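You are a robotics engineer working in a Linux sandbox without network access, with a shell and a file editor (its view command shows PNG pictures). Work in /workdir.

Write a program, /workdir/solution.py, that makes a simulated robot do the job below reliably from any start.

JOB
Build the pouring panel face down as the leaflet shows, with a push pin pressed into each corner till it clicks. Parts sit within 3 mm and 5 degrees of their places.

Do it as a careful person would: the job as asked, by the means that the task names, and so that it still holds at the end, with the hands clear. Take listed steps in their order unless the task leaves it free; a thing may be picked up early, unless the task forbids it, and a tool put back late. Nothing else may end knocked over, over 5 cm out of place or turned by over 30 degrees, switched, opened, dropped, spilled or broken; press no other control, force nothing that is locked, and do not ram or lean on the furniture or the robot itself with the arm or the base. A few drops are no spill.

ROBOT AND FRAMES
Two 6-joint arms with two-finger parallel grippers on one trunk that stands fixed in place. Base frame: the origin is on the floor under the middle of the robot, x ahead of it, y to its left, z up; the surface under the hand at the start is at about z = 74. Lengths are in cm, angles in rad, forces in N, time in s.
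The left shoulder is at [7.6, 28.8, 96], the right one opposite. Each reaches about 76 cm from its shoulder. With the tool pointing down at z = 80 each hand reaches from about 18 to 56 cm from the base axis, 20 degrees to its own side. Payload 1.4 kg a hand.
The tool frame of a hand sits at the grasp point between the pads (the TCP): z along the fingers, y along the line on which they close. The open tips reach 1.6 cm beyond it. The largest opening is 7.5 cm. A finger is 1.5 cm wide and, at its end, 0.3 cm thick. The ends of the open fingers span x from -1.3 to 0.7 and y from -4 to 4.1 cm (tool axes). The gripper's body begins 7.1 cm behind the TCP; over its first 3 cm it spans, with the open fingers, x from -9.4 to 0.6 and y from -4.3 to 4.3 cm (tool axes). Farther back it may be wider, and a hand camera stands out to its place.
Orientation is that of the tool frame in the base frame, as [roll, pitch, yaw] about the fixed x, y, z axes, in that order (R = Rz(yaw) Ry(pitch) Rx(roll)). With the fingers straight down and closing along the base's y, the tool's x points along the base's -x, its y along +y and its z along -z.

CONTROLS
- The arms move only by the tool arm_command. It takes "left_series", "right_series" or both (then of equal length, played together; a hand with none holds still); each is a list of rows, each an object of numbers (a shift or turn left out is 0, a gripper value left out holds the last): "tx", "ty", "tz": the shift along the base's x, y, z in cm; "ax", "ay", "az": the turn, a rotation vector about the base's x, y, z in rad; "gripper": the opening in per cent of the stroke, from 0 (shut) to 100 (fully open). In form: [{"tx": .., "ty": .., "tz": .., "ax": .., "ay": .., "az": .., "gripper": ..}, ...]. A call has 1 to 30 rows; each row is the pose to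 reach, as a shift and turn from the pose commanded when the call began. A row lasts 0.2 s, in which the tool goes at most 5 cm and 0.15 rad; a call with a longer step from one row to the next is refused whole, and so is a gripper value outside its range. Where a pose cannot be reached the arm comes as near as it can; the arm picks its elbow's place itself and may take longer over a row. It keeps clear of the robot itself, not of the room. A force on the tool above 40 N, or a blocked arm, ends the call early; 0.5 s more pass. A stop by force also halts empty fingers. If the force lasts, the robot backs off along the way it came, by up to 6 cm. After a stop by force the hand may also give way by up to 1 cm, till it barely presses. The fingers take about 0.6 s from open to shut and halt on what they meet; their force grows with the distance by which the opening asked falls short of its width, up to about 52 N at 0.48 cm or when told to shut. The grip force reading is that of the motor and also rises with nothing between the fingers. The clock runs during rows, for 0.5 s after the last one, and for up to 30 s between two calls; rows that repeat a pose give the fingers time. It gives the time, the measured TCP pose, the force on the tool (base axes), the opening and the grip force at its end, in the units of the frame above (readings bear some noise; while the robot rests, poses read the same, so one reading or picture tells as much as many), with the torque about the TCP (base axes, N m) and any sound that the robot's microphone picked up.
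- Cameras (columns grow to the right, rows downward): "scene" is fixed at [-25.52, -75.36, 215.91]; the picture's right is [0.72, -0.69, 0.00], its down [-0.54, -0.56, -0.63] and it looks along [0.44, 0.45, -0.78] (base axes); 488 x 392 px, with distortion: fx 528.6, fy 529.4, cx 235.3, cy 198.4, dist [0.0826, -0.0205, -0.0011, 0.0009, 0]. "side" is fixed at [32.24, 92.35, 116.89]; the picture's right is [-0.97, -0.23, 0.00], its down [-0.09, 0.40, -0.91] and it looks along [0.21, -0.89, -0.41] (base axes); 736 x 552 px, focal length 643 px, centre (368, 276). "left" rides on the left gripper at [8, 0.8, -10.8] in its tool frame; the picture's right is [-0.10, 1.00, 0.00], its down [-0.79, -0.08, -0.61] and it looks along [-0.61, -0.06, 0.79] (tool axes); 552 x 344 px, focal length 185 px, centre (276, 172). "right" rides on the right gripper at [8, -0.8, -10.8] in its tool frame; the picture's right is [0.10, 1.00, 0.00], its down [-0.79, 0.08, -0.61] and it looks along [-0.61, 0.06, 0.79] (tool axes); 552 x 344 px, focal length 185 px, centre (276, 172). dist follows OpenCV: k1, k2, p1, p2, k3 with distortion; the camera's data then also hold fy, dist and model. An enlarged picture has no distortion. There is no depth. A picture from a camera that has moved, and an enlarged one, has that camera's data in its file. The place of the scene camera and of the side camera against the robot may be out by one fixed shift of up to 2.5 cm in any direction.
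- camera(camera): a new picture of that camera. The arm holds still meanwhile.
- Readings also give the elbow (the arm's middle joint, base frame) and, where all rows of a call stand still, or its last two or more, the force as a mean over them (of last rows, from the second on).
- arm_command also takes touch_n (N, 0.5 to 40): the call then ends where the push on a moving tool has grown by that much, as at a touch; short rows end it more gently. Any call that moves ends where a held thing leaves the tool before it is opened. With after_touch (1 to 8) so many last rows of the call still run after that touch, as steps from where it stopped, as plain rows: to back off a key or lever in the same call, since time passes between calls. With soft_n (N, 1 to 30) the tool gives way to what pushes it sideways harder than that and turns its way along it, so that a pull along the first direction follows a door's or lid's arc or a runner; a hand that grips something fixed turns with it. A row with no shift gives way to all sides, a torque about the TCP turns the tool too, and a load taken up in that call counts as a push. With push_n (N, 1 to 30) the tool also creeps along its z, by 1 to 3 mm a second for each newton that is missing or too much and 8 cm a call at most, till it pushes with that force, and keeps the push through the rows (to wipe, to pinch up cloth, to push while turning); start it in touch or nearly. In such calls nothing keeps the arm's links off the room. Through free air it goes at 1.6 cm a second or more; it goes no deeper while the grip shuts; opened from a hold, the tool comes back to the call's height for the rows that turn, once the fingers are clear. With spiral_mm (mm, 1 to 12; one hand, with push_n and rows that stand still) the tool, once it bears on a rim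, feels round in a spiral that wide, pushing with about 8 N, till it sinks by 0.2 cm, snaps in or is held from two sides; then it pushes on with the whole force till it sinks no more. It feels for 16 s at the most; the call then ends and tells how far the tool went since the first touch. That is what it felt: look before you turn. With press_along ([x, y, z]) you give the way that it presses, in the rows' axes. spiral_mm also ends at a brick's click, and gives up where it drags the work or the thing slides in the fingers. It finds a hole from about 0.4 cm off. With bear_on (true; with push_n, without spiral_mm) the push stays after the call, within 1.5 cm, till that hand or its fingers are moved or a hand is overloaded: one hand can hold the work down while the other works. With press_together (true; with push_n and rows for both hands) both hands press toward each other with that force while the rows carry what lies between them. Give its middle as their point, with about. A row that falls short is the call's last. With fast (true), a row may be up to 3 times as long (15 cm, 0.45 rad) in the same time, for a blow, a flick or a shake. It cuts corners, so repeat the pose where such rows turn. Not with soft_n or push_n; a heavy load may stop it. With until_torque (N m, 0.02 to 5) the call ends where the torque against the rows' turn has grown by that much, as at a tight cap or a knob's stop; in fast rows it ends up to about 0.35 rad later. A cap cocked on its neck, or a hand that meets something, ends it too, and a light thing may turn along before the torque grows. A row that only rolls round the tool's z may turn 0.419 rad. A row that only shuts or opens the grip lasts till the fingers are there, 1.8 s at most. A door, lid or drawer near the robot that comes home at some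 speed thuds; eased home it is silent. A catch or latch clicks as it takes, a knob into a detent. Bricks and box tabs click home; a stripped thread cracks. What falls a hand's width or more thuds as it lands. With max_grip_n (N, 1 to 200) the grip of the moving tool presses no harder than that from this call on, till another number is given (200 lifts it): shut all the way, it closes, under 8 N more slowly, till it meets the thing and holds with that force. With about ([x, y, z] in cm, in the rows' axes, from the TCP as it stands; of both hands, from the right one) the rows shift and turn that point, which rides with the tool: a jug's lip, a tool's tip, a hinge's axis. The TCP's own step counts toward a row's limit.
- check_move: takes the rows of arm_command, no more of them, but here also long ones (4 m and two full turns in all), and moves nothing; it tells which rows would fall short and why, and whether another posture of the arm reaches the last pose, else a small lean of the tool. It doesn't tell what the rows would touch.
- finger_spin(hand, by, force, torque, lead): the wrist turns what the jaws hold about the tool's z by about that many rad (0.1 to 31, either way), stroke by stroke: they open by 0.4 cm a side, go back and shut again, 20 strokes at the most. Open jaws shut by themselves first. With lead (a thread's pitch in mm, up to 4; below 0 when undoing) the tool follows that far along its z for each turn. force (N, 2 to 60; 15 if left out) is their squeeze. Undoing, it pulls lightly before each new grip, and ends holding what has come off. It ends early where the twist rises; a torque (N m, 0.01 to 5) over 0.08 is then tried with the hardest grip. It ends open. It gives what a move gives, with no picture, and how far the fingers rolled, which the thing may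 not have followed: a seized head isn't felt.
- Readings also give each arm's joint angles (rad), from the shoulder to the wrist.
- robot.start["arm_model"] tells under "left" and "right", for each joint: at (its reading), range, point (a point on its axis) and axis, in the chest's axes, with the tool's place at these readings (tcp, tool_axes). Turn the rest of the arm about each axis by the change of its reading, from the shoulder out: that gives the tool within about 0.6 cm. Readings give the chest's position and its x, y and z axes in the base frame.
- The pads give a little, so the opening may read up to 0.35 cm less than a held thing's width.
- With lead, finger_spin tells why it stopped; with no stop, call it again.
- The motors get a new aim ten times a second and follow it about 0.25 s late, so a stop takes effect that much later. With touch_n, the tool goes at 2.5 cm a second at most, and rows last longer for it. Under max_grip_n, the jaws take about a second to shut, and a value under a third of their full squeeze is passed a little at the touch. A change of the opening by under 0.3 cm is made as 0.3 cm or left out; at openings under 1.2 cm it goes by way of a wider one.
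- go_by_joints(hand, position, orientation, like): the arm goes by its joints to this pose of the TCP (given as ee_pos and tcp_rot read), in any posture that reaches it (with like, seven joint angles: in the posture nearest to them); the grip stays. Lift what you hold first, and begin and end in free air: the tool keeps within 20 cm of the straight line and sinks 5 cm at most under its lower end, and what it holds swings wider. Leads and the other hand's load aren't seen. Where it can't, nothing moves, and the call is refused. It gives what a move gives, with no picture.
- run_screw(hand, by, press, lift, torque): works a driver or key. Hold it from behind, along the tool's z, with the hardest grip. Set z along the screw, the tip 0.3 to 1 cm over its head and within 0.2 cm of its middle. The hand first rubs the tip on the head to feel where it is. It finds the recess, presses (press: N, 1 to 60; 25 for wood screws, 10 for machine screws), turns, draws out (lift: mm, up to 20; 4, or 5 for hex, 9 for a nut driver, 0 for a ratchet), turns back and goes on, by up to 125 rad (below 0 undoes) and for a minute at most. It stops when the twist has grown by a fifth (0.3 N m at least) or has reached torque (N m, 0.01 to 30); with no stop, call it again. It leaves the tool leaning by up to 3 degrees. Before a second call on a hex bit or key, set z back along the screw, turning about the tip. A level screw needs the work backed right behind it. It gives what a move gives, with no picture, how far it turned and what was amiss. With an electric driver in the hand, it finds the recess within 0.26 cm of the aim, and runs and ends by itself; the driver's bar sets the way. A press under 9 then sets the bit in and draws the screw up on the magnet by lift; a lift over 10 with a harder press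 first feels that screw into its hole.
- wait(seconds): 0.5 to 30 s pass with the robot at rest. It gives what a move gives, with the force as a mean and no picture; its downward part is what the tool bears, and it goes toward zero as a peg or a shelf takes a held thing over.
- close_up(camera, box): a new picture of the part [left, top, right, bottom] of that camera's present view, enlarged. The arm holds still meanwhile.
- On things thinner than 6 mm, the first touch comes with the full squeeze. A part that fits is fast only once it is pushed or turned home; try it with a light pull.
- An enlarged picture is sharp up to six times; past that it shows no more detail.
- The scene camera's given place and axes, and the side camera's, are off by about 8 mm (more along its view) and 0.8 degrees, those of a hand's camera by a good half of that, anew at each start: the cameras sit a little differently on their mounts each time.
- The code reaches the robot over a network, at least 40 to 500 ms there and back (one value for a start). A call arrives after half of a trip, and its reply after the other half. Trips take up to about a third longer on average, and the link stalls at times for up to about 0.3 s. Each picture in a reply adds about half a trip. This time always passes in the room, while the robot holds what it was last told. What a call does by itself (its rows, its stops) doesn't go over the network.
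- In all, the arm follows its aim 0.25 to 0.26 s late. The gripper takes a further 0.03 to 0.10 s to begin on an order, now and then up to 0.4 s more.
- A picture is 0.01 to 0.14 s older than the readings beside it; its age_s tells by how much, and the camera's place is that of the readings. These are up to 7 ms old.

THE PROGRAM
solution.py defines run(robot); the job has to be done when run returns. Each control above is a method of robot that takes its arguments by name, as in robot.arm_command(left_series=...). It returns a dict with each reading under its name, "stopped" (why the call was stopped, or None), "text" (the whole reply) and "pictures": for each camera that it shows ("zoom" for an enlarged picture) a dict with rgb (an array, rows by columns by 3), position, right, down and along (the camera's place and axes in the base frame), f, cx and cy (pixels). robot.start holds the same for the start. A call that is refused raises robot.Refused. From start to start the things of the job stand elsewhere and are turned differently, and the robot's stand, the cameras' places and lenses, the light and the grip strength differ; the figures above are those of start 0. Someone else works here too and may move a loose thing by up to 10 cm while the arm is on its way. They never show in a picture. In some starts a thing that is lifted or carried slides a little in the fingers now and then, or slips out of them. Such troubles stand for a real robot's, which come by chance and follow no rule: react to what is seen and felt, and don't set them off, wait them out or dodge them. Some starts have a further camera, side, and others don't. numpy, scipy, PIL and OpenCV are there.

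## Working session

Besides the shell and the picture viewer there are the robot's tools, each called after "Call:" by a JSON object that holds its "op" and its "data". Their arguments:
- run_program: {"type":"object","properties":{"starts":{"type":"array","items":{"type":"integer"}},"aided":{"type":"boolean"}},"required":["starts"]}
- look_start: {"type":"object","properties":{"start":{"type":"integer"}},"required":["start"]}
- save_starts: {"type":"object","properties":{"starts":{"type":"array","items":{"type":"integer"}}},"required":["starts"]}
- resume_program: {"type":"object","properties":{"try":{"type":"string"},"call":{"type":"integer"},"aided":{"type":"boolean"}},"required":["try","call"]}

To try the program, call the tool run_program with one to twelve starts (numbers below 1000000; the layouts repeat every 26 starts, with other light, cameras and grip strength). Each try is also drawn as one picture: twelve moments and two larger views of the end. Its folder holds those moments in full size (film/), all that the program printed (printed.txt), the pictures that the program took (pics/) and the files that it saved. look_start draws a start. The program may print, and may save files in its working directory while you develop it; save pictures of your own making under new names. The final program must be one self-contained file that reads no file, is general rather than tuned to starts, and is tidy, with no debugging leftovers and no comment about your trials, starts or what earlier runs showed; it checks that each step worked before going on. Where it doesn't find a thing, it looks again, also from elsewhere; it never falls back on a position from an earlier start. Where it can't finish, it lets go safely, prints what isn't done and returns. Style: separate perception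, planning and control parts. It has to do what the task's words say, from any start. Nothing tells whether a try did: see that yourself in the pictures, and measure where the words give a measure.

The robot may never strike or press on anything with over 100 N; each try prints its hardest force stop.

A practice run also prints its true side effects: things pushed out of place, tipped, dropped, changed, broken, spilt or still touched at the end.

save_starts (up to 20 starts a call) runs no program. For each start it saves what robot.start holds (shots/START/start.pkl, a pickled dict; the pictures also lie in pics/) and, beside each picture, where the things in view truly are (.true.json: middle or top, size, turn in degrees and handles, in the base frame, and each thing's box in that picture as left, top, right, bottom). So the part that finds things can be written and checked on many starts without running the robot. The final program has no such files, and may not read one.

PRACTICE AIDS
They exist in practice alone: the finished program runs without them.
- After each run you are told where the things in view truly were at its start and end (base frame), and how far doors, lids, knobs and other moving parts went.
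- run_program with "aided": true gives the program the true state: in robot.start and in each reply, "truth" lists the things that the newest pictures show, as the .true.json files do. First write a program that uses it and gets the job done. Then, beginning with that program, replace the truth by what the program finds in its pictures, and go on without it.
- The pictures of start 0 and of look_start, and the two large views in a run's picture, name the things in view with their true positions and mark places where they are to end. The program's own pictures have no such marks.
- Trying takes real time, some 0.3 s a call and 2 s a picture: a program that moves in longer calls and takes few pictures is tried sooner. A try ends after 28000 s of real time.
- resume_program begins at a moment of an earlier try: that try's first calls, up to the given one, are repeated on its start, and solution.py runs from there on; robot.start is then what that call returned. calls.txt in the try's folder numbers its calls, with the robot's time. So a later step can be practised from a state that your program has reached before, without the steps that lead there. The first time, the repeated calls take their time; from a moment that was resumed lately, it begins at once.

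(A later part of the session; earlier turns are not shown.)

Call:
{"op": "run_program", "data": {"starts": [232,233,234,235,236,237,238,239,240,241,251,253]}}

```text
start 232: the program ran to its end; ended at 1766 s after 1038 calls; force stops 0; side effects: none; picture: runs/067_start232/film.png
truly, at the start (base frame, cm): long bar middle [52.5, 25.6, 75.0], turned -164.0 degrees; short bar middle [42.3, -19.2, 75.0], turned 2.0 degrees; long bar middle [24.2, 14.8, 75.0], turned -94.0 degrees; short bar middle [41.9, -24.9, 75.0], turned 180.0 degrees; corner block middle [32.8, 45.1, 74.9], turned 13.0 degrees; corner block middle [27.2, 33.3, 74.9], turned 78.0 degrees; corner block middle [29.9, -42.9, 74.9], turned 28.0 degrees; corner block middle [39.4, -47.0, 74.9], turned 88.0 degrees; blue push pin middle [28.3, -20.1, 75.2], turned 173.0 degrees; blue push pin middle [61.5, 0.3, 75.2], turned 135.0 degrees; blue push pin middle [38.7, -35.6, 75.2], turned -112.0 degrees; blue push pin middle [72.1, -26.8, 75.2], turned 51.0 degrees; birch panel middle [42.0, 2.0, 75.9], turned -90.0 degrees
truly, at the end (base frame, cm): long bar middle [33.1, 2.1, 75.9], turned 90.0 degrees; short bar middle [42.1, 13.5, 75.9], turned -1.0 degrees; long bar middle [51.1, 1.9, 75.9], turned 90.0 degrees; short bar middle [42.0, -9.6, 75.9], turned 180.0 degrees; corner block middle [49.5, 11.8, 76.4], turned -2.0 degrees; corner block middle [34.8, 12.0, 76.4], turned 89.0 degrees; corner block middle [34.6, -7.9, 76.4], turned 180.0 degrees; corner block middle [49.4, -8.0, 76.4], turned -90.0 degrees; blue push pin middle [51.0, -9.6, 78.4], turned -180.0 degrees; blue push pin middle [51.1, 13.4, 78.4], turned -136.0 degrees; blue push pin middle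 [33.1, -9.5, 78.4], turned -96.0 degrees; blue push pin middle [33.2, 13.5, 78.4], turned 69.0 degrees
LEFT {} real 1114 troubles ['124:a long bar is not where it was']

start 233: the program ran to its end; ended at 1375 s after 1045 calls; force stops 0; side effects: none; picture: runs/067_start233/film.png
truly, at the start (base frame, cm): long bar middle [30.4, 28.3, 75.0], turned 98.0 degrees; short bar middle [30.8, -3.5, 75.0], turned 75.0 degrees; long bar middle [47.8, 39.0, 75.0], turned 163.0 degrees; short bar middle [36.4, -30.7, 75.0], turned -83.0 degrees; corner block middle [69.4, 44.6, 74.9], turned 39.0 degrees; corner block middle [64.5, 27.6, 74.9], turned -113.0 degrees; corner block middle [44.7, -10.2, 74.9], turned -151.0 degrees; corner block middle [51.8, -20.1, 74.9], turned -110.0 degrees; blue push pin middle [64.8, 13.1, 75.2], turned -173.0 degrees; blue push pin middle [64.5, -27.3, 75.2], turned 168.0 degrees; blue push pin middle [56.7, -39.4, 75.2], turned -62.0 degrees; blue push pin middle [66.7, 3.6, 75.2], turned 124.0 degrees; birch panel middle [47.0, 12.0, 75.9], turned -90.0 degrees
truly, at the end (base frame, cm): long bar middle [38.1, 12.4, 75.9], turned 89.0 degrees; short bar middle [47.3, 23.8, 75.9], turned 179.0 degrees; long bar middle [56.1, 12.1, 75.9], turned 89.0 degrees; short bar middle [47.0, 0.7, 75.9], turned -1.0 degrees; corner block middle [39.9, 22.3, 76.4], turned 89.0 degrees; corner block middle [54.6, 22.1, 76.4], turned -1.0 degrees; corner block middle [54.3, 2.2, 76.4], turned -91.0 degrees; corner block middle [39.6, 2.4, 76.4], turned 179.0 degrees; blue push pin middle [56.3, 23.6, 78.4], turned -166.0 degrees; blue push pin middle [38.4, 23.9, 78.4], turned 168.0 degrees; blue push pin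 middle [38.0, 0.9, 78.4], turned -166.0 degrees; blue push pin middle [55.9, 0.6, 78.4], turned -174.0 degrees
LEFT {} real 913 troubles []

start 234: the program ran to its end; ended at 1823 s after 1179 calls; force stops 0; side effects: none; picture: runs/067_start234/film.png
truly, at the start (base frame, cm): long bar middle [48.2, 25.6, 75.0], turned -2.0 degrees; short bar middle [46.8, -15.7, 75.0], turned -10.0 degrees; long bar middle [31.2, 22.4, 75.0], turned -84.0 degrees; short bar middle [42.4, -22.8, 75.0], turned 173.0 degrees; corner block middle [40.2, 48.9, 74.9], turned -85.0 degrees; corner block middle [48.1, 35.8, 74.9], turned 115.0 degrees; corner block middle [40.4, -34.1, 74.9], turned 173.0 degrees; corner block middle [63.6, -6.9, 74.9], turned -136.0 degrees; blue push pin middle [80.3, -24.5, 75.2], turned 36.0 degrees; blue push pin middle [49.7, -37.0, 75.2], turned -102.0 degrees; blue push pin middle [62.1, -37.1, 75.2], turned -127.0 degrees; blue push pin middle [50.1, -29.1, 75.2], turned -92.0 degrees; birch panel middle [47.0, 7.0, 75.9], turned -90.0 degrees
truly, at the end (base frame, cm): long bar middle [56.1, 6.8, 75.9], turned -90.0 degrees; short bar middle [47.1, -4.7, 75.9], turned -1.0 degrees; long bar middle [38.2, 7.0, 75.9], turned 89.0 degrees; short bar middle [47.3, 18.4, 75.9], turned 179.0 degrees; corner block middle [54.6, 16.7, 76.4], turned -1.0 degrees; corner block middle [39.9, 16.9, 76.4], turned 90.0 degrees; corner block middle [39.7, -3.0, 76.4], turned 179.0 degrees; corner block middle [54.4, -3.2, 76.4], turned -90.0 degrees; blue push pin middle [56.2, 18.3, 78.4], turned -138.0 degrees; blue push pin middle [56.0, -4.7, 78.4], turned -174.0 degrees; blue push pin middle [38.1, -4.5, 78.4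], turned -139.0 degrees; blue push pin middle [38.3, 18.4, 78.4], turned -153.0 degrees
LEFT {} real 1135 troubles []

start 235: the program ran to its end; ended at 1418 s after 871 calls; force stops 0; side effects: none; picture: runs/067_start235/film.png
truly, at the start (base frame, cm): long bar middle [48.4, 22.4, 75.0], turned -1.0 degrees; short bar middle [46.9, -17.4, 75.0], turned 0.0 degrees; long bar middle [51.5, 27.5, 75.0], turned 4.0 degrees; short bar middle [45.7, -40.9, 75.0], turned 173.0 degrees; corner block middle [33.3, 48.3, 74.9], turned 162.0 degrees; corner block middle [42.6, 38.5, 74.9], turned 29.0 degrees; corner block middle [36.9, -29.3, 74.9], turned -94.0 degrees; corner block middle [46.3, -23.4, 74.9], turned 91.0 degrees; blue push pin middle [64.7, -9.6, 75.2], turned 160.0 degrees; blue push pin middle [31.9, -20.0, 75.2], turned 172.0 degrees; blue push pin middle [55.0, -26.6, 75.2], turned -48.0 degrees; blue push pin middle [65.9, -35.1, 75.2], turned 6.0 degrees; birch panel middle [47.0, 2.0, 75.9], turned -90.0 degrees
truly, at the end (base frame, cm): long bar middle [56.0, 2.1, 75.9], turned -90.0 degrees; short bar middle [47.1, -9.4, 75.9], turned 0.0 degrees; long bar middle [38.1, 2.1, 75.9], turned -90.0 degrees; short bar middle [47.0, 13.6, 75.9], turned 180.0 degrees; corner block middle [54.4, 12.0, 76.4], turned -1.0 degrees; corner block middle [39.7, 12.0, 76.4], turned 90.0 degrees; corner block middle [54.5, -7.8, 76.4], turned -90.0 degrees; corner block middle [39.7, -7.9, 76.4], turned 180.0 degrees; blue push pin middle [38.1, -9.4, 78.4], turned -172.0 degrees; blue push pin middle [56.0, 13.6, 78.4], turned -160.0 degrees; blue push pin middle [38.1, 13.6, 78.4], turned 164.0 degrees; blue push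 pin middle [56.0, -9.4, 78.4], turned -94.0 degrees
LEFT {} real 903 troubles ['148:a long bar is not where it was']

start 236: the program ran to its end; ended at 1648 s after 1220 calls; force stops 0; side effects: none; picture: runs/067_start236/film.png
truly, at the start (base frame, cm): long bar middle [51.4, 27.4, 75.0], turned 4.0 degrees; short bar middle [43.9, -14.9, 75.0], turned 0.0 degrees; long bar middle [44.1, 32.9, 75.0], turned 3.0 degrees; short bar middle [47.9, -32.2, 75.0], turned 64.0 degrees; corner block middle [61.6, 40.9, 74.9], turned -149.0 degrees; corner block middle [43.6, 54.8, 74.9], turned 65.0 degrees; corner block middle [33.6, -28.7, 74.9], turned 109.0 degrees; corner block middle [65.9, -42.2, 74.9], turned 102.0 degrees; blue push pin middle [71.1, -16.2, 75.2], turned -154.0 degrees; blue push pin middle [63.9, -2.4, 75.2], turned 150.0 degrees; blue push pin middle [72.2, -22.4, 75.2], turned -144.0 degrees; blue push pin middle [58.4, -38.5, 75.2], turned -99.0 degrees; birch panel middle [47.0, 7.0, 75.9], turned -90.0 degrees
truly, at the end (base frame, cm): long bar middle [54.6, 6.9, 75.9], turned -90.0 degrees; short bar middle [45.6, -4.6, 75.9], turned 0.0 degrees; long bar middle [36.6, 6.9, 75.9], turned -90.0 degrees; short bar middle [45.6, 18.5, 75.9], turned -180.0 degrees; corner block middle [38.2, 16.8, 76.4], turned 91.0 degrees; corner block middle [52.9, 16.9, 76.4], turned 0.0 degrees; corner block middle [38.3, -3.0, 76.4], turned -180.0 degrees; corner block middle [53.0, -3.0, 76.4], turned -89.0 degrees; blue push pin middle [54.5, 18.4, 78.4], turned -165.0 degrees; blue push pin middle [54.6, -4.6, 78.4], turned 67.0 degrees; blue push pin middle [36.7, -4.6, 78.4], turned -45.0 degrees; blue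 push pin middle [36.6, 18.4, 78.4], turned -91.0 degrees
LEFT {} real 1080 troubles ['285:a short bar is not where it was', '1107:a push pin is not where it was', '1110:a push pin is not where it was']

start 237: the program ran to its end; ended at 1369 s after 1044 calls; force stops 0; side effects: none; picture: runs/067_start237/film.png
truly, at the start (base frame, cm): long bar middle [47.0, 37.5, 75.0], turned 0.0 degrees; short bar middle [47.7, -7.9, 75.0], turned 24.0 degrees; long bar middle [42.9, 47.0, 75.0], turned 6.0 degrees; short bar middle [29.6, 3.4, 75.0], turned 98.0 degrees; corner block middle [33.6, 61.1, 74.9], turned 40.0 degrees; corner block middle [31.3, 30.9, 74.9], turned -123.0 degrees; corner block middle [69.7, -4.2, 74.9], turned -180.0 degrees; corner block middle [58.6, -30.4, 74.9], turned 6.0 degrees; blue push pin middle [66.0, 19.6, 75.2], turned 145.0 degrees; blue push pin middle [68.4, -21.0, 75.2], turned -72.0 degrees; blue push pin middle [50.8, -21.3, 75.2], turned -67.0 degrees; blue push pin middle [39.5, -24.9, 75.2], turned 146.0 degrees; birch panel middle [47.0, 17.0, 75.9], turned -90.0 degrees
truly, at the end (base frame, cm): long bar middle [56.2, 16.8, 75.9], turned -89.0 degrees; short bar middle [47.3, 5.2, 75.9], turned 1.0 degrees; long bar middle [38.2, 16.6, 75.9], turned -89.0 degrees; short bar middle [47.0, 28.3, 75.9], turned -179.0 degrees; corner block middle [54.3, 26.7, 76.4], turned 2.0 degrees; corner block middle [39.9, 6.7, 76.4], turned -179.0 degrees; corner block middle [54.7, 6.9, 76.4], turned -89.0 degrees; corner block middle [39.6, 26.5, 76.4], turned 91.0 degrees; blue push pin middle [56.3, 5.4, 78.4], turned -166.0 degrees; blue push pin middle [38.4, 5.1, 78.4], turned -166.0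 degrees; blue push pin middle [56.0, 28.3, 78.4], turned -147.0 degrees; blue push pin middle [38.1, 28.1, 78.4], turned -161.0 degrees
LEFT {} real 915 troubles ['205:the left arm was stopped: stoppe']

start 238: the program ran to its end; ended at 1420 s after 1002 calls; force stops 0; side effects: none; picture: runs/067_start238/film.png
truly, at the start (base frame, cm): long bar middle [39.5, 32.9, 75.0], turned -1.0 degrees; short bar middle [40.1, -9.3, 75.0], turned -4.0 degrees; long bar middle [47.7, 40.0, 75.0], turned -168.0 degrees; short bar middle [41.1, -15.1, 75.0], turned 1.0 degrees; corner block middle [56.4, 50.3, 74.9], turned 140.0 degrees; corner block middle [29.3, 56.9, 74.9], turned -168.0 degrees; corner block middle [41.8, -28.8, 74.9], turned 16.0 degrees; corner block middle [52.6, -33.5, 74.9], turned 76.0 degrees; blue push pin middle [37.8, -6.6, 75.2], turned -104.0 degrees; blue push pin middle [53.5, -23.0, 75.4], turned 163.0 degrees; blue push pin middle [56.7, -2.4, 75.2], turned 166.0 degrees; blue push pin middle [69.8, -22.9, 75.2], turned -9.0 degrees; birch panel middle [42.0, 12.0, 75.9], turned -90.0 degrees
truly, at the end (base frame, cm): long bar middle [33.3, 12.1, 75.9], turned -91.0 degrees; short bar middle [42.4, 23.6, 75.9], turned -1.0 degrees; long bar middle [51.3, 12.0, 75.9], turned 89.0 degrees; short bar middle [42.2, 0.5, 75.9], turned -1.0 degrees; corner block middle [35.0, 22.0, 76.4], turned 90.0 degrees; corner block middle [49.8, 21.9, 76.4], turned -1.0 degrees; corner block middle [34.8, 2.2, 76.4], turned 179.0 degrees; corner block middle [49.6, 2.0, 76.4], turned -91.0 degrees; blue push pin middle [33.4, 23.6, 78.4], turned 14.0 degrees; blue push pin middle [33.2, 0.7, 78.5], turned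 -43.0 degrees; blue push pin middle [51.4, 23.5, 78.4], turned -163.0 degrees; blue push pin middle [51.1, 0.5, 78.4], turned -151.0 degrees
LEFT {} real 916 troubles ['808:the push pin is not to be seen i']

start 239: the program ran to its end; ended at 1239 s after 898 calls; force stops 0; side effects: none; picture: runs/067_start239/film.png
truly, at the start (base frame, cm): long bar middle [56.7, 43.8, 75.0], turned -84.0 degrees; short bar middle [28.6, -16.7, 75.0], turned -90.0 degrees; long bar middle [34.0, 60.4, 75.0], turned 76.0 degrees; short bar middle [34.2, -1.5, 75.0], turned 2.0 degrees; corner block middle [44.0, 61.9, 74.9], turned 126.0 degrees; corner block middle [37.1, 39.8, 74.9], turned -66.0 degrees; corner block middle [35.6, -17.8, 74.9], turned -165.0 degrees; corner block middle [45.4, -11.8, 74.9], turned 158.0 degrees; blue push pin middle [50.9, -12.1, 75.2], turned 169.0 degrees; blue push pin middle [61.0, 18.9, 75.2], turned 15.0 degrees; blue push pin middle [45.0, -27.9, 75.2], turned -143.0 degrees; blue push pin middle [62.8, 0.9, 75.2], turned -147.0 degrees
truly, at the end (base frame, cm): long bar middle [33.3, 16.8, 75.9], turned 90.0 degrees; short bar middle [42.4, 5.4, 75.9], turned 0.0 degrees; long bar middle [51.3, 17.0, 75.9], turned -90.0 degrees; short bar middle [42.2, 28.5, 75.9], turned 0.0 degrees; corner block middle [49.7, 7.0, 76.4], turned -90.0 degrees; corner block middle [49.6, 26.9, 76.4], turned 0.0 degrees; corner block middle [34.9, 26.8, 76.4], turned 90.0 degrees; corner block middle [35.0, 7.0, 76.4], turned -180.0 degrees; blue push pin middle [33.4, 5.4, 78.4], turned -37.0 degrees; blue push pin middle [33.2, 28.4, 78.4], turned -168.0 degrees; blue push pin middle [51.3, 5.5, 78.4],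 turned -152.0 degrees; blue push pin middle [51.2, 28.5, 78.4], turned -134.0 degrees
LEFT {} real 804 troubles []

start 240: the program ran to its end; ended at 1612 s after 975 calls; force stops 0; side effects: none; picture: runs/067_start240/film.png
truly, at the start (base frame, cm): long bar middle [31.6, 60.3, 75.0], turned 78.0 degrees; short bar middle [32.7, -29.9, 75.0], turned 147.0 degrees; long bar middle [44.9, 38.4, 75.0], turned -23.0 degrees; short bar middle [40.7, -10.2, 75.0], turned 61.0 degrees; corner block middle [57.1, 59.2, 74.9], turned 114.0 degrees; corner block middle [22.4, 37.9, 74.9], turned 79.0 degrees; corner block middle [29.3, -6.5, 74.9], turned -178.0 degrees; corner block middle [47.3, -28.0, 74.9], turned 61.0 degrees; blue push pin middle [56.4, 3.8, 75.2], turned 71.0 degrees; blue push pin middle [55.8, 15.7, 75.2], turned 120.0 degrees; blue push pin middle [60.4, -13.9, 75.2], turned -166.0 degrees; blue push pin middle [55.1, -22.0, 75.2], turned 26.0 degrees; birch panel middle [37.0, 17.0, 75.9], turned -90.0 degrees; panel leaflet middle [71.7, 19.2, 87.3], turned -86.0 degrees
truly, at the end (base frame, cm): long bar middle [46.1, 17.1, 75.9], turned -90.0 degrees; short bar middle [37.1, 5.6, 75.9], turned 180.0 degrees; long bar middle [28.1, 17.1, 75.9], turned -90.0 degrees; short bar middle [37.1, 28.7, 75.9], turned 180.0 degrees; corner block middle [44.5, 7.1, 76.4], turned -90.0 degrees; corner block middle [29.8, 27.1, 76.4], turned 89.0 degrees; corner block middle [44.5, 27.0, 76.4], turned 0.0 degrees; corner block middle [29.7, 7.3, 76.4], turned 179.0 degrees; blue push pin middle [46.1, 28.6, 78.4], turned -126.0 degrees; blue push pin middle [28.1, 5.6, 78.4], turned 54.0 degrees; blue push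 pin middle [46.0, 5.6, 78.4], turned -180.0 degrees; blue push pin middle [28.2, 28.7, 78.4], turned -103.0 degrees; birch panel middle [37.1, 17.1, 75.9], turned -90.0 degrees
LEFT {} real 958 troubles ['101:the left arm was stopped: stoppe', '109:a long bar is not where it was']

start 241: the program ran to its end; ended at 1531 s after 939 calls; force stops 0; side effects: none; picture: runs/067_start241/film.png
truly, at the start (base frame, cm): long bar middle [40.6, 32.5, 75.0], turned -177.0 degrees; short bar middle [32.9, -9.5, 75.0], turned 1.0 degrees; long bar middle [37.5, 42.7, 75.0], turned -11.0 degrees; short bar middle [34.5, -14.8, 75.0], turned -1.0 degrees; corner block middle [29.5, 54.5, 74.9], turned 65.0 degrees; corner block middle [39.5, 54.9, 74.9], turned -14.0 degrees; corner block middle [37.6, -31.3, 74.9], turned -41.0 degrees; corner block middle [24.2, -21.0, 74.9], turned -94.0 degrees; blue push pin middle [40.3, -4.4, 75.3], turned -38.0 degrees; blue push pin middle [57.0, 1.9, 75.2], turned -94.0 degrees; blue push pin middle [52.2, 12.4, 75.2], turned -137.0 degrees; blue push pin middle [55.9, -17.5, 75.2], turned -120.0 degrees; birch panel middle [37.0, 12.0, 75.9], turned -90.0 degrees; panel leaflet middle [73.4, 7.8, 87.3], turned -88.0 degrees
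truly, at the end (base frame, cm): long bar middle [45.9, 12.0, 75.9], turned 89.0 degrees; short bar middle [37.0, 23.7, 75.9], turned 0.0 degrees; long bar middle [28.0, 12.2, 75.9], turned -90.0 degrees; short bar middle [36.9, 0.6, 75.9], turned 0.0 degrees; corner block middle [44.4, 22.0, 76.4], turned -1.0 degrees; corner block middle [44.3, 2.1, 76.4], turned -90.0 degrees; corner block middle [29.7, 22.0, 76.4], turned 89.0 degrees; corner block middle [29.6, 2.3, 76.4], turned 180.0 degrees; blue push pin middle [28.1, 23.7, 78.4], turned -96.0 degrees; blue push pin middle [46.0, 23.6, 78.4], turned -151.0 degrees; blue push pin middle [45.9, 0.6, 78.4], turned -168.0 degrees; blue push pin middle [27.9, 0.6, 78.4], turned -143.0 degrees
LEFT {} real 942 troubles []

start 251: the program ran to its end; ended at 3204 s after 1653 calls; force stops 0; side effects: none; picture: runs/067_start251/film.png
truly, at the start (base frame, cm): long bar middle [46.5, 21.6, 75.0], turned 168.0 degrees; short bar middle [44.5, -17.4, 75.0], turned -3.0 degrees; long bar middle [59.1, 29.5, 75.0], turned 6.0 degrees; short bar middle [50.9, -28.3, 75.0], turned -14.0 degrees; corner block middle [42.9, 47.8, 74.9], turned -74.0 degrees; corner block middle [55.5, 37.2, 74.9], turned -11.0 degrees; corner block middle [75.4, -42.9, 74.9], turned 78.0 degrees; corner block middle [54.8, -41.7, 74.9], turned -15.0 degrees; blue push pin middle [67.3, -5.2, 75.2], turned -16.0 degrees; blue push pin middle [36.3, -23.1, 75.2], turned 118.0 degrees; blue push pin middle [42.9, -38.1, 75.2], turned -144.0 degrees; blue push pin middle [78.7, -30.1, 75.2], turned 154.0 degrees
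truly, at the end (base frame, cm): long bar middle [39.3, 2.0, 75.9], turned 91.0 degrees; short bar middle [48.4, -9.5, 75.9], turned 0.0 degrees; long bar middle [57.3, 2.0, 75.9], turned -90.0 degrees; short bar middle [48.2, 13.6, 75.9], turned 0.0 degrees; corner block middle [40.9, 11.9, 76.4], turned 90.0 degrees; corner block middle [55.6, 12.0, 76.4], turned 0.0 degrees; corner block middle [55.7, -7.9, 76.4], turned -89.0 degrees; corner block middle [41.0, -8.0, 76.4], turned 180.0 degrees; blue push pin middle [57.3, -9.4, 78.4], turned 175.0 degrees; blue push pin middle [39.7, 13.8, 78.4], turned -147.0 degrees; blue push pin middle [57.1, 13.6, 78.4], turned -140.0 degrees; blue push pin middle [69.9, -24.1, 75.2], turned -37.0 degrees
LEFT {'push pin': 2} real 2045 troubles ['523:a push pin is not where it was', '1025:a push pin does not sit right', '1032:there is no way for a push pin', '1088:a push pin is not where it was', '1208:there is no way for a push pin', '1261:a push pin is not where it was', '1344:a push pin is not where it was', '1444:a push pin is not where it was', '1542:a push pin is not where it was', '1652:there is no way for a push pin']

start 253: the program ran to its end; ended at 1634 s after 1211 calls; force stops 0; side effects: none; picture: runs/067_start253/film.png
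truly, at the start (base frame, cm): long bar middle [59.3, 36.0, 75.0], turned 10.0 degrees; short bar middle [50.3, -5.2, 75.0], turned -7.0 degrees; long bar middle [56.0, 45.0, 75.0], turned -4.0 degrees; short bar middle [37.0, -21.6, 75.0], turned 93.0 degrees; corner block middle [65.8, 55.4, 74.9], turned 35.0 degrees; corner block middle [43.5, 65.1, 74.9], turned 112.0 degrees; corner block middle [44.2, -14.4, 74.9], turned 171.0 degrees; corner block middle [73.0, 2.7, 74.9], turned 168.0 degrees; blue push pin middle [75.6, -10.5, 75.2], turned -73.0 degrees; blue push pin middle [47.2, -22.4, 75.2], turned -80.0 degrees; blue push pin middle [51.6, -30.3, 75.2], turned -70.0 degrees; blue push pin middle [56.9, -16.3, 75.2], turned -21.0 degrees; birch panel middle [52.0, 17.0, 75.9], turned -90.0 degrees
truly, at the end (base frame, cm): long bar middle [57.0, 16.8, 75.9], turned -90.0 degrees; short bar middle [48.1, 28.3, 75.9], turned 0.0 degrees; long bar middle [39.1, 16.8, 75.9], turned -90.0 degrees; short bar middle [47.9, 5.3, 75.9], turned 0.0 degrees; corner block middle [55.4, 6.8, 76.4], turned -90.0 degrees; corner block middle [40.7, 26.8, 76.4], turned 90.0 degrees; corner block middle [40.7, 6.9, 76.4], turned -180.0 degrees; corner block middle [55.5, 26.6, 76.4], turned 1.0 degrees; blue push pin middle [56.9, 5.3, 78.4], turned -3.0 degrees; blue push pin middle [57.1, 28.3, 78.4], turned -174.0 degrees; blue push pin middle [39.2, 28.4, 78.4], turned -137.0 degrees; blue push pin middle [39.0, 5.4, 78.4], turned -166.0 degrees
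LEFT {} real 1085 troubles []
```

```bash
cd /workdir; wc -l src/*.py; ls runs | tail -15; cat dev/lg.sh; grep -E "fetch|pick far|pick rake|TROUBLE|lay |pick push" runs/067_start251/log.txt | cut -c1-220 | head -80
```

```text
   141 src/a_base.py
   411 src/b_shapes.py
   298 src/c_fit.py
   291 src/d_find.py
   162 src/e_kinematics.py
   542 src/f_plan.py
   201 src/g_control.py
   191 src/h_survey.py
   394 src/i_skills.py
   190 src/j_job.py
  2821 total
065_start225
066_start227
067_start232
067_start233
067_start234
067_start235
067_start236
067_start237
067_start238
067_start239
067_start240
067_start241
067_start251
067_start253
replay
#!/bin/bash
# lg.sh run from to : compact log
awk -v a=$2 -v b=$3 '$1>=a && $1<=b' /workdir/runs/$1/log.txt | sed -E 's/([^0-9])-?0\.0?( |\]|,)/\10\2/g; s/ +/ /g; s/\[ /[/g; s/ \]/]/g; s/([^0-9])0\.([0-9])/\1.\2/g; s/,//g' | cut -c1-${4:-200}
  85 pick rake right short bar for [ 76. -43.  75.] cost -12.2
 101 fetch corner block [ 76.5 -43.4  75.1] by [-11.7  -4.2   0. ] cost -13.2 bar x [ 0.33 -0.89 -0.31] z [-0.76 -0.44  0.48]
 159 fetch push pin [68.6 -5.8 75.1] by [-2.2 -6.   0. ] cost -11.1 bar x [ 0.92 -0.33 -0.21] z [-0.   -0.53  0.85]
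 198 fetch push pin [ 79.8 -30.8  75.2] by [-6.2 10.7  0. ] cost -10.2 bar x [ 0.85  0.49 -0.21] z [-0.27  0.73  0.63]
 254 lay short bar right cost 3.7 from [ 57. -25.  88.] to [ 58. -22.  74.] relay True q [ 0.07  0.81  1.63  0.37  1.33 -0.46]
 264 pick long bar left cost 1.9 from [48. 21. 75.] to [44.  2. 75.] relay False q [ 0.61  0.89  1.39  0.82  1.51 -0.96]
 281 mount long bar left cost 1.9 from [47. 21. 79.] to [44.  2. 75.] relay False q [ 0.61  0.88  1.4   0.81  1.51 -0.96]
 351 pick long bar left cost 0.7 from [61. 29. 75.] to [58.  2. 75.] relay False q [ 0.26  1.21  0.86  0.83  0.83 -1.2 ]
 368 mount long bar left cost 0.1 from [60. 29. 79.] to [58.  2. 75.] relay False q [ 0.26  1.21  0.87  0.82  0.84 -1.2 ]
 411 pick short bar right cost 1.0 from [ 46. -18.  75.] to [ 49. -10.  75.] relay False q [0.44 0.98 1.23 0.9  1.58 0.46]
 428 mount short bar right cost 1.0 from [ 45. -18.  80.] to [ 49. -10.  75.] relay False q [0.44 0.97 1.24 0.89 1.59 0.46]
 467 pick far corner block right cost 3.9 from [ 67. -48.  75.] to [ 48. -19.  74.]
 485 lay corner block right cost 3.2 from [ 67. -47.  79.] to [ 48. -19.  74.] relay True q [ 0.06  0.93  1.42  0.99  0.77 -1.76]
 495 pick far push pin right cost 6.1 from [ 67. -10.  75.] to [ 52. -34.  75.]
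 512 lay push pin right cost 2.9 from [ 67. -10.  79.] to [ 52. -34.  75.] relay True q [-0.04  0.67  2.13 -0.38  1.81  0.2 ]
 523 TROUBLE a push pin is not where it was
 527 pick short bar right cost 1.5 from [ 58. -22.  75.] to [50. 13. 75.] relay False q [0.93 1.21 0.81 0.76 2.02 0.86]
 545 mount short bar right cost 1.1 from [ 57. -22.  79.] to [50. 13. 75.] relay False q [0.93 1.21 0.82 0.75 2.02 0.86]
 597 pick corner block left cost 0.3 from [57. 37. 75.] to [57. 11. 75.] relay False q [0.37 1.11 0.9  0.9  1.68 0.36]
 615 mount corner block left cost 0.3 from [57. 37. 79.] to [57. 11. 75.] relay False q [0.37 1.11 0.9  0.9  1.68 0.36]
 654 pick corner block right cost 0.5 from [ 48. -19.  75.] to [57. -8. 75.] relay False q [0.44 1.03 1.09 0.67 1.73 0.44]
 676 mount corner block right cost 0.3 from [ 47. -19.  80.] to [57. -8. 75.] relay False q [0.44 1.02 1.11 0.65 1.73 0.43]
 717 pick corner block left cost 1.7 from [44. 47. 75.] to [42. 11. 75.] relay False q [ 0.57  0.74  1.61  0.76  1.51 -1.  ]
 734 mount corner block left cost 1.7 from [44. 47. 79.] to [42. 11. 75.] relay False q [ 0.57  0.74  1.61  0.77  1.51 -1.  ]
 772 pick corner block right cost 2.0 from [ 56. -42.  75.] to [42. -8. 75.] relay False q [ 0.61  0.82  1.46  0.86  1.47 -0.93]
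 789 mount corner block right cost 1.8 from [ 56. -42.  80.] to [42. -8. 75.] relay False q [ 0.61  0.83  1.46  0.85  1.47 -0.93]
 820 pick push pin right cost 0.1 from [ 51. -35.  75.] to [ 59. -10.  77.] relay False q [ 0.42  0.77  1.88 -0.51  1.76  0.15]
 837 mount push pin right cost 0.1 from [ 51. -35.  80.] to [ 59. -10.  77.] relay False q [ 0.42  0.76  1.87 -0.47  1.75  0.16]
 897 pick push pin right cost 0.9 from [ 44. -38.  75.] to [59. 13. 77.] relay False q [ 0.73  1.12  1.23 -0.31  1.73  0.12]
 913 mount push pin right cost 0.1 from [ 44. -38.  80.] to [59. 13. 77.] relay False q [ 0.73  1.11  1.23 -0.29  1.73  0.12]
 972 pick push pin left cost 4.4 from [ 37. -23.  75.] to [41. 13. 77.] relay False q [ 0.85  0.5   2.27 -0.03  2.69  1.13]
 995 mount push pin left cost 1.9 from [ 37. -23.  78.] to [41. 13. 77.] relay False q [0.86 0.52 2.25 0.01 2.71 1.14]
1025 TROUBLE a push pin does not sit right
1025 pick push pin right cost 1.9 from [41. 14. 78.] to [41. 13. 77.] relay False q [1.11 0.9  1.49 0.13 2.44 0.82]
1028 pick push pin right cost 1.9 from [41. 14. 78.] to [41. 13. 77.] relay False q [1.11 0.9  1.49 0.13 2.44 0.82]
1030 pick push pin right cost 1.9 from [41. 14. 78.] to [41. 13. 77.] relay False q [1.11 0.9  1.49 0.13 2.44 0.82]
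1032 TROUBLE there is no way for a push pin
1086 pick push pin left cost 2.0 from [41. 14. 79.] to [41. 13. 77.] relay False q [ 0.11  0.66  1.89  0.72  0.54 -1.69]
1088 TROUBLE a push pin is not where it was
1208 TROUBLE there is no way for a push pin
1259 pick push pin left cost 3.7 from [41. 14. 79.] to [41. 13. 77.] relay False q [ 0.08  0.57  2.12  0.28  0.45 -1.36]
1261 TROUBLE a push pin is not where it was
1342 pick push pin left cost 4.6 from [41. 14. 79.] to [52. 20. 75.] relay True q [ 0.29  0.97  1.33  0.88  1.68 -1.43]
1344 TROUBLE a push pin is not where it was
1442 pick push pin left cost 4.8 from [41. 14. 79.] to [52. 20. 75.] relay True q [0.24 0.95 1.33 0.92 2.03 1.67]
1444 TROUBLE a push pin is not where it was
1540 pick push pin left cost 5.6 from [41. 14. 79.] to [ 41. -10.  77.] relay False q [ 1.1   0.78  1.71 -0.01  2.48  0.8 ]
1542 TROUBLE a push pin is not where it was
1652 TROUBLE there is no way for a push pin
```

```bash
cd /workdir; cat src/j_job.py
```

```text
# ====================================================================== job

class Job:
    """Works through the leaflet; each step is chosen by how things then stand."""

    STEPS = 150
    PATIENCE = 8    # steps that may fail in a row
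    STROKES = 14
    GATHERINGS = 10
    DRAWS = 5

    def __init__(self, robot):
        self.refused = robot.Refused
        self.scene = Scene()
        self.robot = Robot(robot, self.scene)
        self.survey = Survey(self.robot)
        self.planner = Planner(self.scene, self.robot.hands)
        self.worker = Worker(self.robot)
        self.strokes = self.gatherings = self.draws = 0

    def holder(self):
        return next((hand for hand in self.robot.hands if hand.load), None)

    def standing_pins(self):
        return [pin for pin in self.scene.mounted(PIN) if pin.local[2, 3] > DOWEL_HEIGHT + 0.1]

    def left_to_do(self):
        """How many parts of each kind are not yet in place, for the kinds that have any."""
        left = {shape: len(free_seats(self.scene, shape)) for shape in PARTS}
        left[PIN] += len(self.standing_pins())
        return {shape.name: count for shape, count in left.items() if count}

    def find_missing(self):
        """Looks for what has just gone missing, and for a missing part that is due."""
        scene = self.scene
        if scene.panel_lost:
            self.survey.find_panel_again(self.robot.out[-1])
        scene.panel.pose = flat_pose(*scene.panel.pose[:2, 3], PANEL_Z, yaw_of(scene.panel.pose))
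        if scene.doubted in scene.assembly():
            self.worker.inspector.review(scene.doubted)
        scene.doubted = None
        for shape in filter(scene.missing, PARTS):
            if shape in scene.last_seen or (shape is scene.due() and not scene.loose(shape)):
                self.survey.search([shape], scene.last_seen.pop(shape, None))

    def place_panel(self):
        """Draws the panel to where it can be worked on, if it lies elsewhere; tells whether it did."""
        goal = None if self.holder() or self.draws == self.DRAWS else self.planner.panel_goal()
        move = None if goal is None else self.planner.panel_move(goal)
        if move:
            DEBUG('log', f'pull {move.hand.name} from {self.scene.panel.pose[:2, 3]} to {goal[:2, 3]}')
            self.draws += 1
            with self.planner.attempt(move.hand, move.take):
                self.worker.draw_panel(move)
        return bool(move)

    def press_pin(self):
        """Presses a pin home, if one stands ready; tells whether it did."""
        pins = [] if self.holder() else self.standing_pins()
        if pins:
            DEBUG('log', 'press')
            hand, tool = self.planner.press_pose(pins[0], self.robot.out[-1])
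            with self.planner.attempt(hand, tool):
                self.worker.press(pins[0], hand, tool)
        return bool(pins)

    def take(self, move):
        with self.planner.attempt(move.hand, move.take):
            self.worker.pick(move)

    def last_rake(self):
        return sum(len(self.scene.loose(shape)) for shape in BARS) == 1

    def fetch(self):
        """While there is a bar to rake with, works on bringing in a part out of reach; tells whether it did."""
        holder = self.holder()
        if self.strokes == self.STROKES or self.scene.due() not in BARS or (holder and holder.load.shape not in BARS):
            return False
        stroke = cheapest_of(stroke for stroke in self.planner.strokes() if stroke.move.part.base is holder)
        if stroke and holder:
            DEBUG('log', f'fetch {stroke.part.shape.name} {stroke.part.middle.round(1)} by {stroke.shift.round(1)} cost {stroke.cost:.1f} bar x {stroke.start[:3, 0].round(2)} z {stroke.start[:3, 2].round(2)}')
            self.strokes += 1
            if self.last_rake() or holder.load.shape is not self.scene.due():
                holder.plan_to_lay_down()
            with self.planner.attempt(holder, stroke.start @ stroke.move.grasp.pose):
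                self.worker.rake(stroke)
        elif stroke:
            DEBUG('log', f'pick rake {stroke.move.hand.name} {stroke.move.part.shape.name} for {stroke.part.middle.round()} cost {stroke.cost:.1f}')
            self.take(stroke.move)
        return bool(stroke)

    def move_aside(self, parts):
        """The cheapest move that takes up one of these parts to lay it down where it can be taken again; or None."""
        return cheapest_of(self.planner.next_move([part], free_seats(self.scene, part.shape), direct=False)
                           for part in parts)

    def gather(self):
        """Takes up a part that is not due, to lay it elsewhere; tells whether it did.

        That is a part on the panel or, before the last rake is used up, one near the end of the arms' reach.
        """
        scene, planner = self.scene, self.planner
        parts = [part for part in scene.lying() if part.shape is not scene.due()
                 and (scene.on_panel(part) or (self.last_rake() and planner.distance(part.middle) > FAR))]
        if self.holder() or self.gatherings == self.GATHERINGS:
            return False
        move = self.move_aside(parts)
        if move:
            DEBUG('log', f'pick far {move.part.shape.name} {move.hand.name} cost {move.cost:.1f} from {move.part.middle.round()} to {move.put[:3, 3].round()}')
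            self.gatherings += 1
            self.take(move)
        return bool(move)

    def bring(self):
        """Takes the next step on a part's way to its seat; a panel that has to be drawn gets its handiest bar first."""
        scene, planner, holder = self.scene, self.planner, self.holder()
        shape = holder.load.shape if holder else scene.due()
        seats = free_seats(scene, shape)
        if len(scene.assembly()) == 1 and planner.panel_goal() is not None:
            seats = [min(seats, key=lambda seat: abs((scene.panel.pose @ seat)[0, 0, 3] - HANDY_X))]
        if holder:
            move = planner.next_move([holder.load], seats, shape is scene.due()) or planner.set_down(holder.load)
        else:
            parts = scene.loose(shape)
            in_the_way = (part for part in scene.lying() if part.shape is not shape and scene.beside(part, parts))
            move = (planner.next_move(list(filter(scene.on_panel, parts)), seats) or planner.next_move(parts, seats)
                    or self.move_aside(in_the_way))
        if move is None:
            if holder:
                return self.worker.let_down(holder)
            for part in scene.loose(shape) or scene.lying():
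                scene.forget(part)
            raise Trouble(f'there is no way for a {shape.name}')
        DEBUG('log', f'{"pick" if not holder else "lay" if move.seat is None else "mount"} {shape.name} {move.hand.name} cost {move.cost:.1f} from {move.part.middle.round()} to {move.put[:3, 3].round()} relay {move.seat is None} q {move.hand.arm.motors_for(move.put @ move.grasp.pose).round(2)}')
        if not holder:
            return self.take(move)
        with planner.attempt(holder, move.put @ move.grasp.pose):
            (self.worker.lay_down if move.seat is None else self.worker.mount)(move)

    def step(self):
        if not self.scene.surveyed():
            return self.survey.begin()
        self.find_missing()
        if not (self.press_pin() or self.place_panel() or self.fetch() or self.gather()):
            self.bring()

    def succeeds(self, action):
        """Does something, and takes the hands clear if it goes wrong; tells whether it went well."""
        troubles = Trouble, self.refused
        try:
            action()
            return True
        except troubles as trouble:
            DEBUG('log', f'TROUBLE {trouble}')
            print(f'Setback: {trouble}.')
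        with contextlib.suppress(*troubles):
            self.robot.recover()
        return False

    def build(self):
        failures = 0
        for _ in range(self.STEPS):
            if not self.left_to_do() or failures == self.PATIENCE:
                break
            DEBUG('step', self)
            failures = 0 if self.succeeds(self.step) else failures + 1

    def lay_down(self):
        move = self.planner.set_down(self.holder().load)
        if move is None:
            raise Trouble(f'there is no place for the {self.holder().load.shape.name}')
        self.worker.lay_down(move)

    def leave(self):
        """Puts down what a hand still holds, and takes both hands away; tells whether they are clear."""
        for action in [self.lay_down] * 2 + [lambda: self.worker.let_down(self.holder())] * 2:
            if self.holder():
                self.succeeds(action)
        return any(self.succeeds(self.robot.park) for _ in range(3))


def run(robot):
    job = Job(robot)
    job.build()
    if not job.leave():
        print('Not done: the hands are not clear of the work.')
    for name, count in job.left_to_do().items():
        print(f'Not done: {count} x {name} not in place.')
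```

```bash
cd /workdir; dev/lg.sh 067_start251 965 1095 230; dev/lg.sh 067_start251 150 253 230
```

```text
 965 push 13 [-.22 .07 -.06] [1.2 -.8 14.7]
 966 push 17 [-.32 .09 -.24] [-2.7 .3 17.1]
 967 ! snap | None
 967 push 22 [-.26 .07 -.66] [-2.8 .4 21.8]
 972 inspect .62 all .75 off [[-.01 -.06 .04]] tilt [.01 .01]
 972 pick push pin left cost 4.4 from [37. -23. 75.] to [41. 13. 77.] relay False q [.85 .5 2.27 -.03 2.69 1.13]
 975 confirm 1.00 moved [.04 .11 .03 0 .02 0]
 977 confirm 1.00 moved [.02 .03 -.04 0 0 0]
 993 grip 1.89 of 2.0 miss [.03 0 .09] z [.52 -.13 -.84] y [.16 -.96 .24]
 995 load .73/.73/.73 all .73 gap 1.89 slip [.12 -.06 -.04 .01 .02 -.03] 
 995 mount push pin left cost 1.9 from [37. -23. 78.] to [41. 13. 77.] relay False q [.86 .52 2.25 .01 2.71 1.14]
1000 load .58/.60 all .76 gap 1.87 slip [0 .01 0 0 0 -.01] panel [.02 .01 .1]
1000 seen [[.02 .11 5.23]]
1005 load .59/.60 all .75 gap 1.87 slip [-.01 -.01 .01 0 0 -.01] panel [.05 .04 -.06]
1005 seen [[-.08 .18 1.85]]
1008 entry [[-.06 .08 1.39]] joint 1 way [-.37 .43 -1.] aside [0 -0 0]
1012 plunged [[.22 .12 .77]]
1014 down [[.21 .06 .64]]
1015 load .58/.60 all .72 gap 1.87 slip [-.01 .03 .03 0 0 0] panel [-.05 -.03 -.02]
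1015 seen [[.21 .11 .64]]
1022 inspect .54 all .76 off [[.02 .09 .11]] tilt [.07 .05]
1022 press
1022 left q [.46 .57 1.8 .62 1.64 .29] lean 10
1025 inspect .40 all .68 off [[.03 .22 .2]] tilt [.1 .04]
1025 inspect .75 all .73 off [[.49 .32 -.05]] tilt [.02 0]
1025 TROUBLE a push pin does not sit right
1025 pick push pin right cost 1.9 from [41. 14. 78.] to [41. 13. 77.] relay False q [1.11 .9 1.49 .13 2.44 .82]
1028 confirm .79 moved [.05 -.01 -.01 0 -.01 -.63]
1028 pick push pin right cost 1.9 from [41. 14. 78.] to [41. 13. 77.] relay False q [1.11 .9 1.49 .13 2.44 .82]
1030 confirm .78 moved [-.03 -.03 .06 0 0 .17]
1030 pick push pin right cost 1.9 from [41. 14. 78.] to [41. 13. 77.] relay False q [1.11 .9 1.49 .13 2.44 .82]
1032 confirm .72 moved [.15 .02 .01 .02 0 2.96]
1032 TROUBLE there is no way for a push pin
1035 look 0 right [52. -14. 96.] 2 2 4 3 1
1037 look 1 right [58. -28. 95.] 2 2 4 3 1
1043 look 2 right [32. 13. 94.] 2 2 4 3 1
1046 look 3 right [42. -8. 97.] 2 2 4 3 1
1052 look 4 right [38. 12. 94.] 2 2 4 3 1
1056 look 5 left [43. 33. 92.] 2 2 4 3 1
1060 look 6 left [59. 27. 94.] 2 2 4 3 1
1064 look 7 right [51. -36. 93.] 2 2 4 3 1
1073 look 8 right [42. -4. 99.] 2 2 4 3 1
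1076 look 9 right [55. -29. 95.] 2 2 4 3 1
1086 look 10 left [46. 42. 93.] 2 2 4 4 1
1086 pick push pin left cost 2.0 from [41. 14. 79.] to [41. 13. 77.] relay False q [.11 .66 1.89 .72 .54 -1.69]
1088 confirm .03 moved [.43 -.78 -.02 -.26 .04 -.28]
1088 TROUBLE a push pin is not where it was
1093 look 0 left [59. 24. 94.] 2 2 4 3 1
 153 drawn miss [[-.1 0 0] [-.1 -.1 .1]]
 159 look 0 right [47. -39. 94.] 2 2 4 4 1
 159 fetch push pin [68.6 -5.8 75.1] by [-2.2 -6. 0] cost -11.1 bar x [.92 -.33 -.21] z [0 -.53 .85]
 161 load .80/.83 all .80 gap 2.32 slip [-.03 .04 .08 0 0 0] 
 171 touch miss [[0 .1 .1] [0 .1 .2]]
 192 drawn miss [[0 0 -.1] [0 -.1 0]]
 198 look 0 right [42. -13. 96.] 2 2 4 4 1
 198 fetch push pin [79.8 -30.8 75.2] by [-6.2 10.7 0] cost -10.2 bar x [.85 .49 -.21] z [-.27 .73 .63]
 200 load .78/.84 all .78 gap 2.32 slip [.06 -.01 -.1 0 0 0] 
 210 touch miss [[0 -.1 .1] [0 0 .1]]
 249 drawn miss [[.1 0 0] [.1 0 .1]]
```

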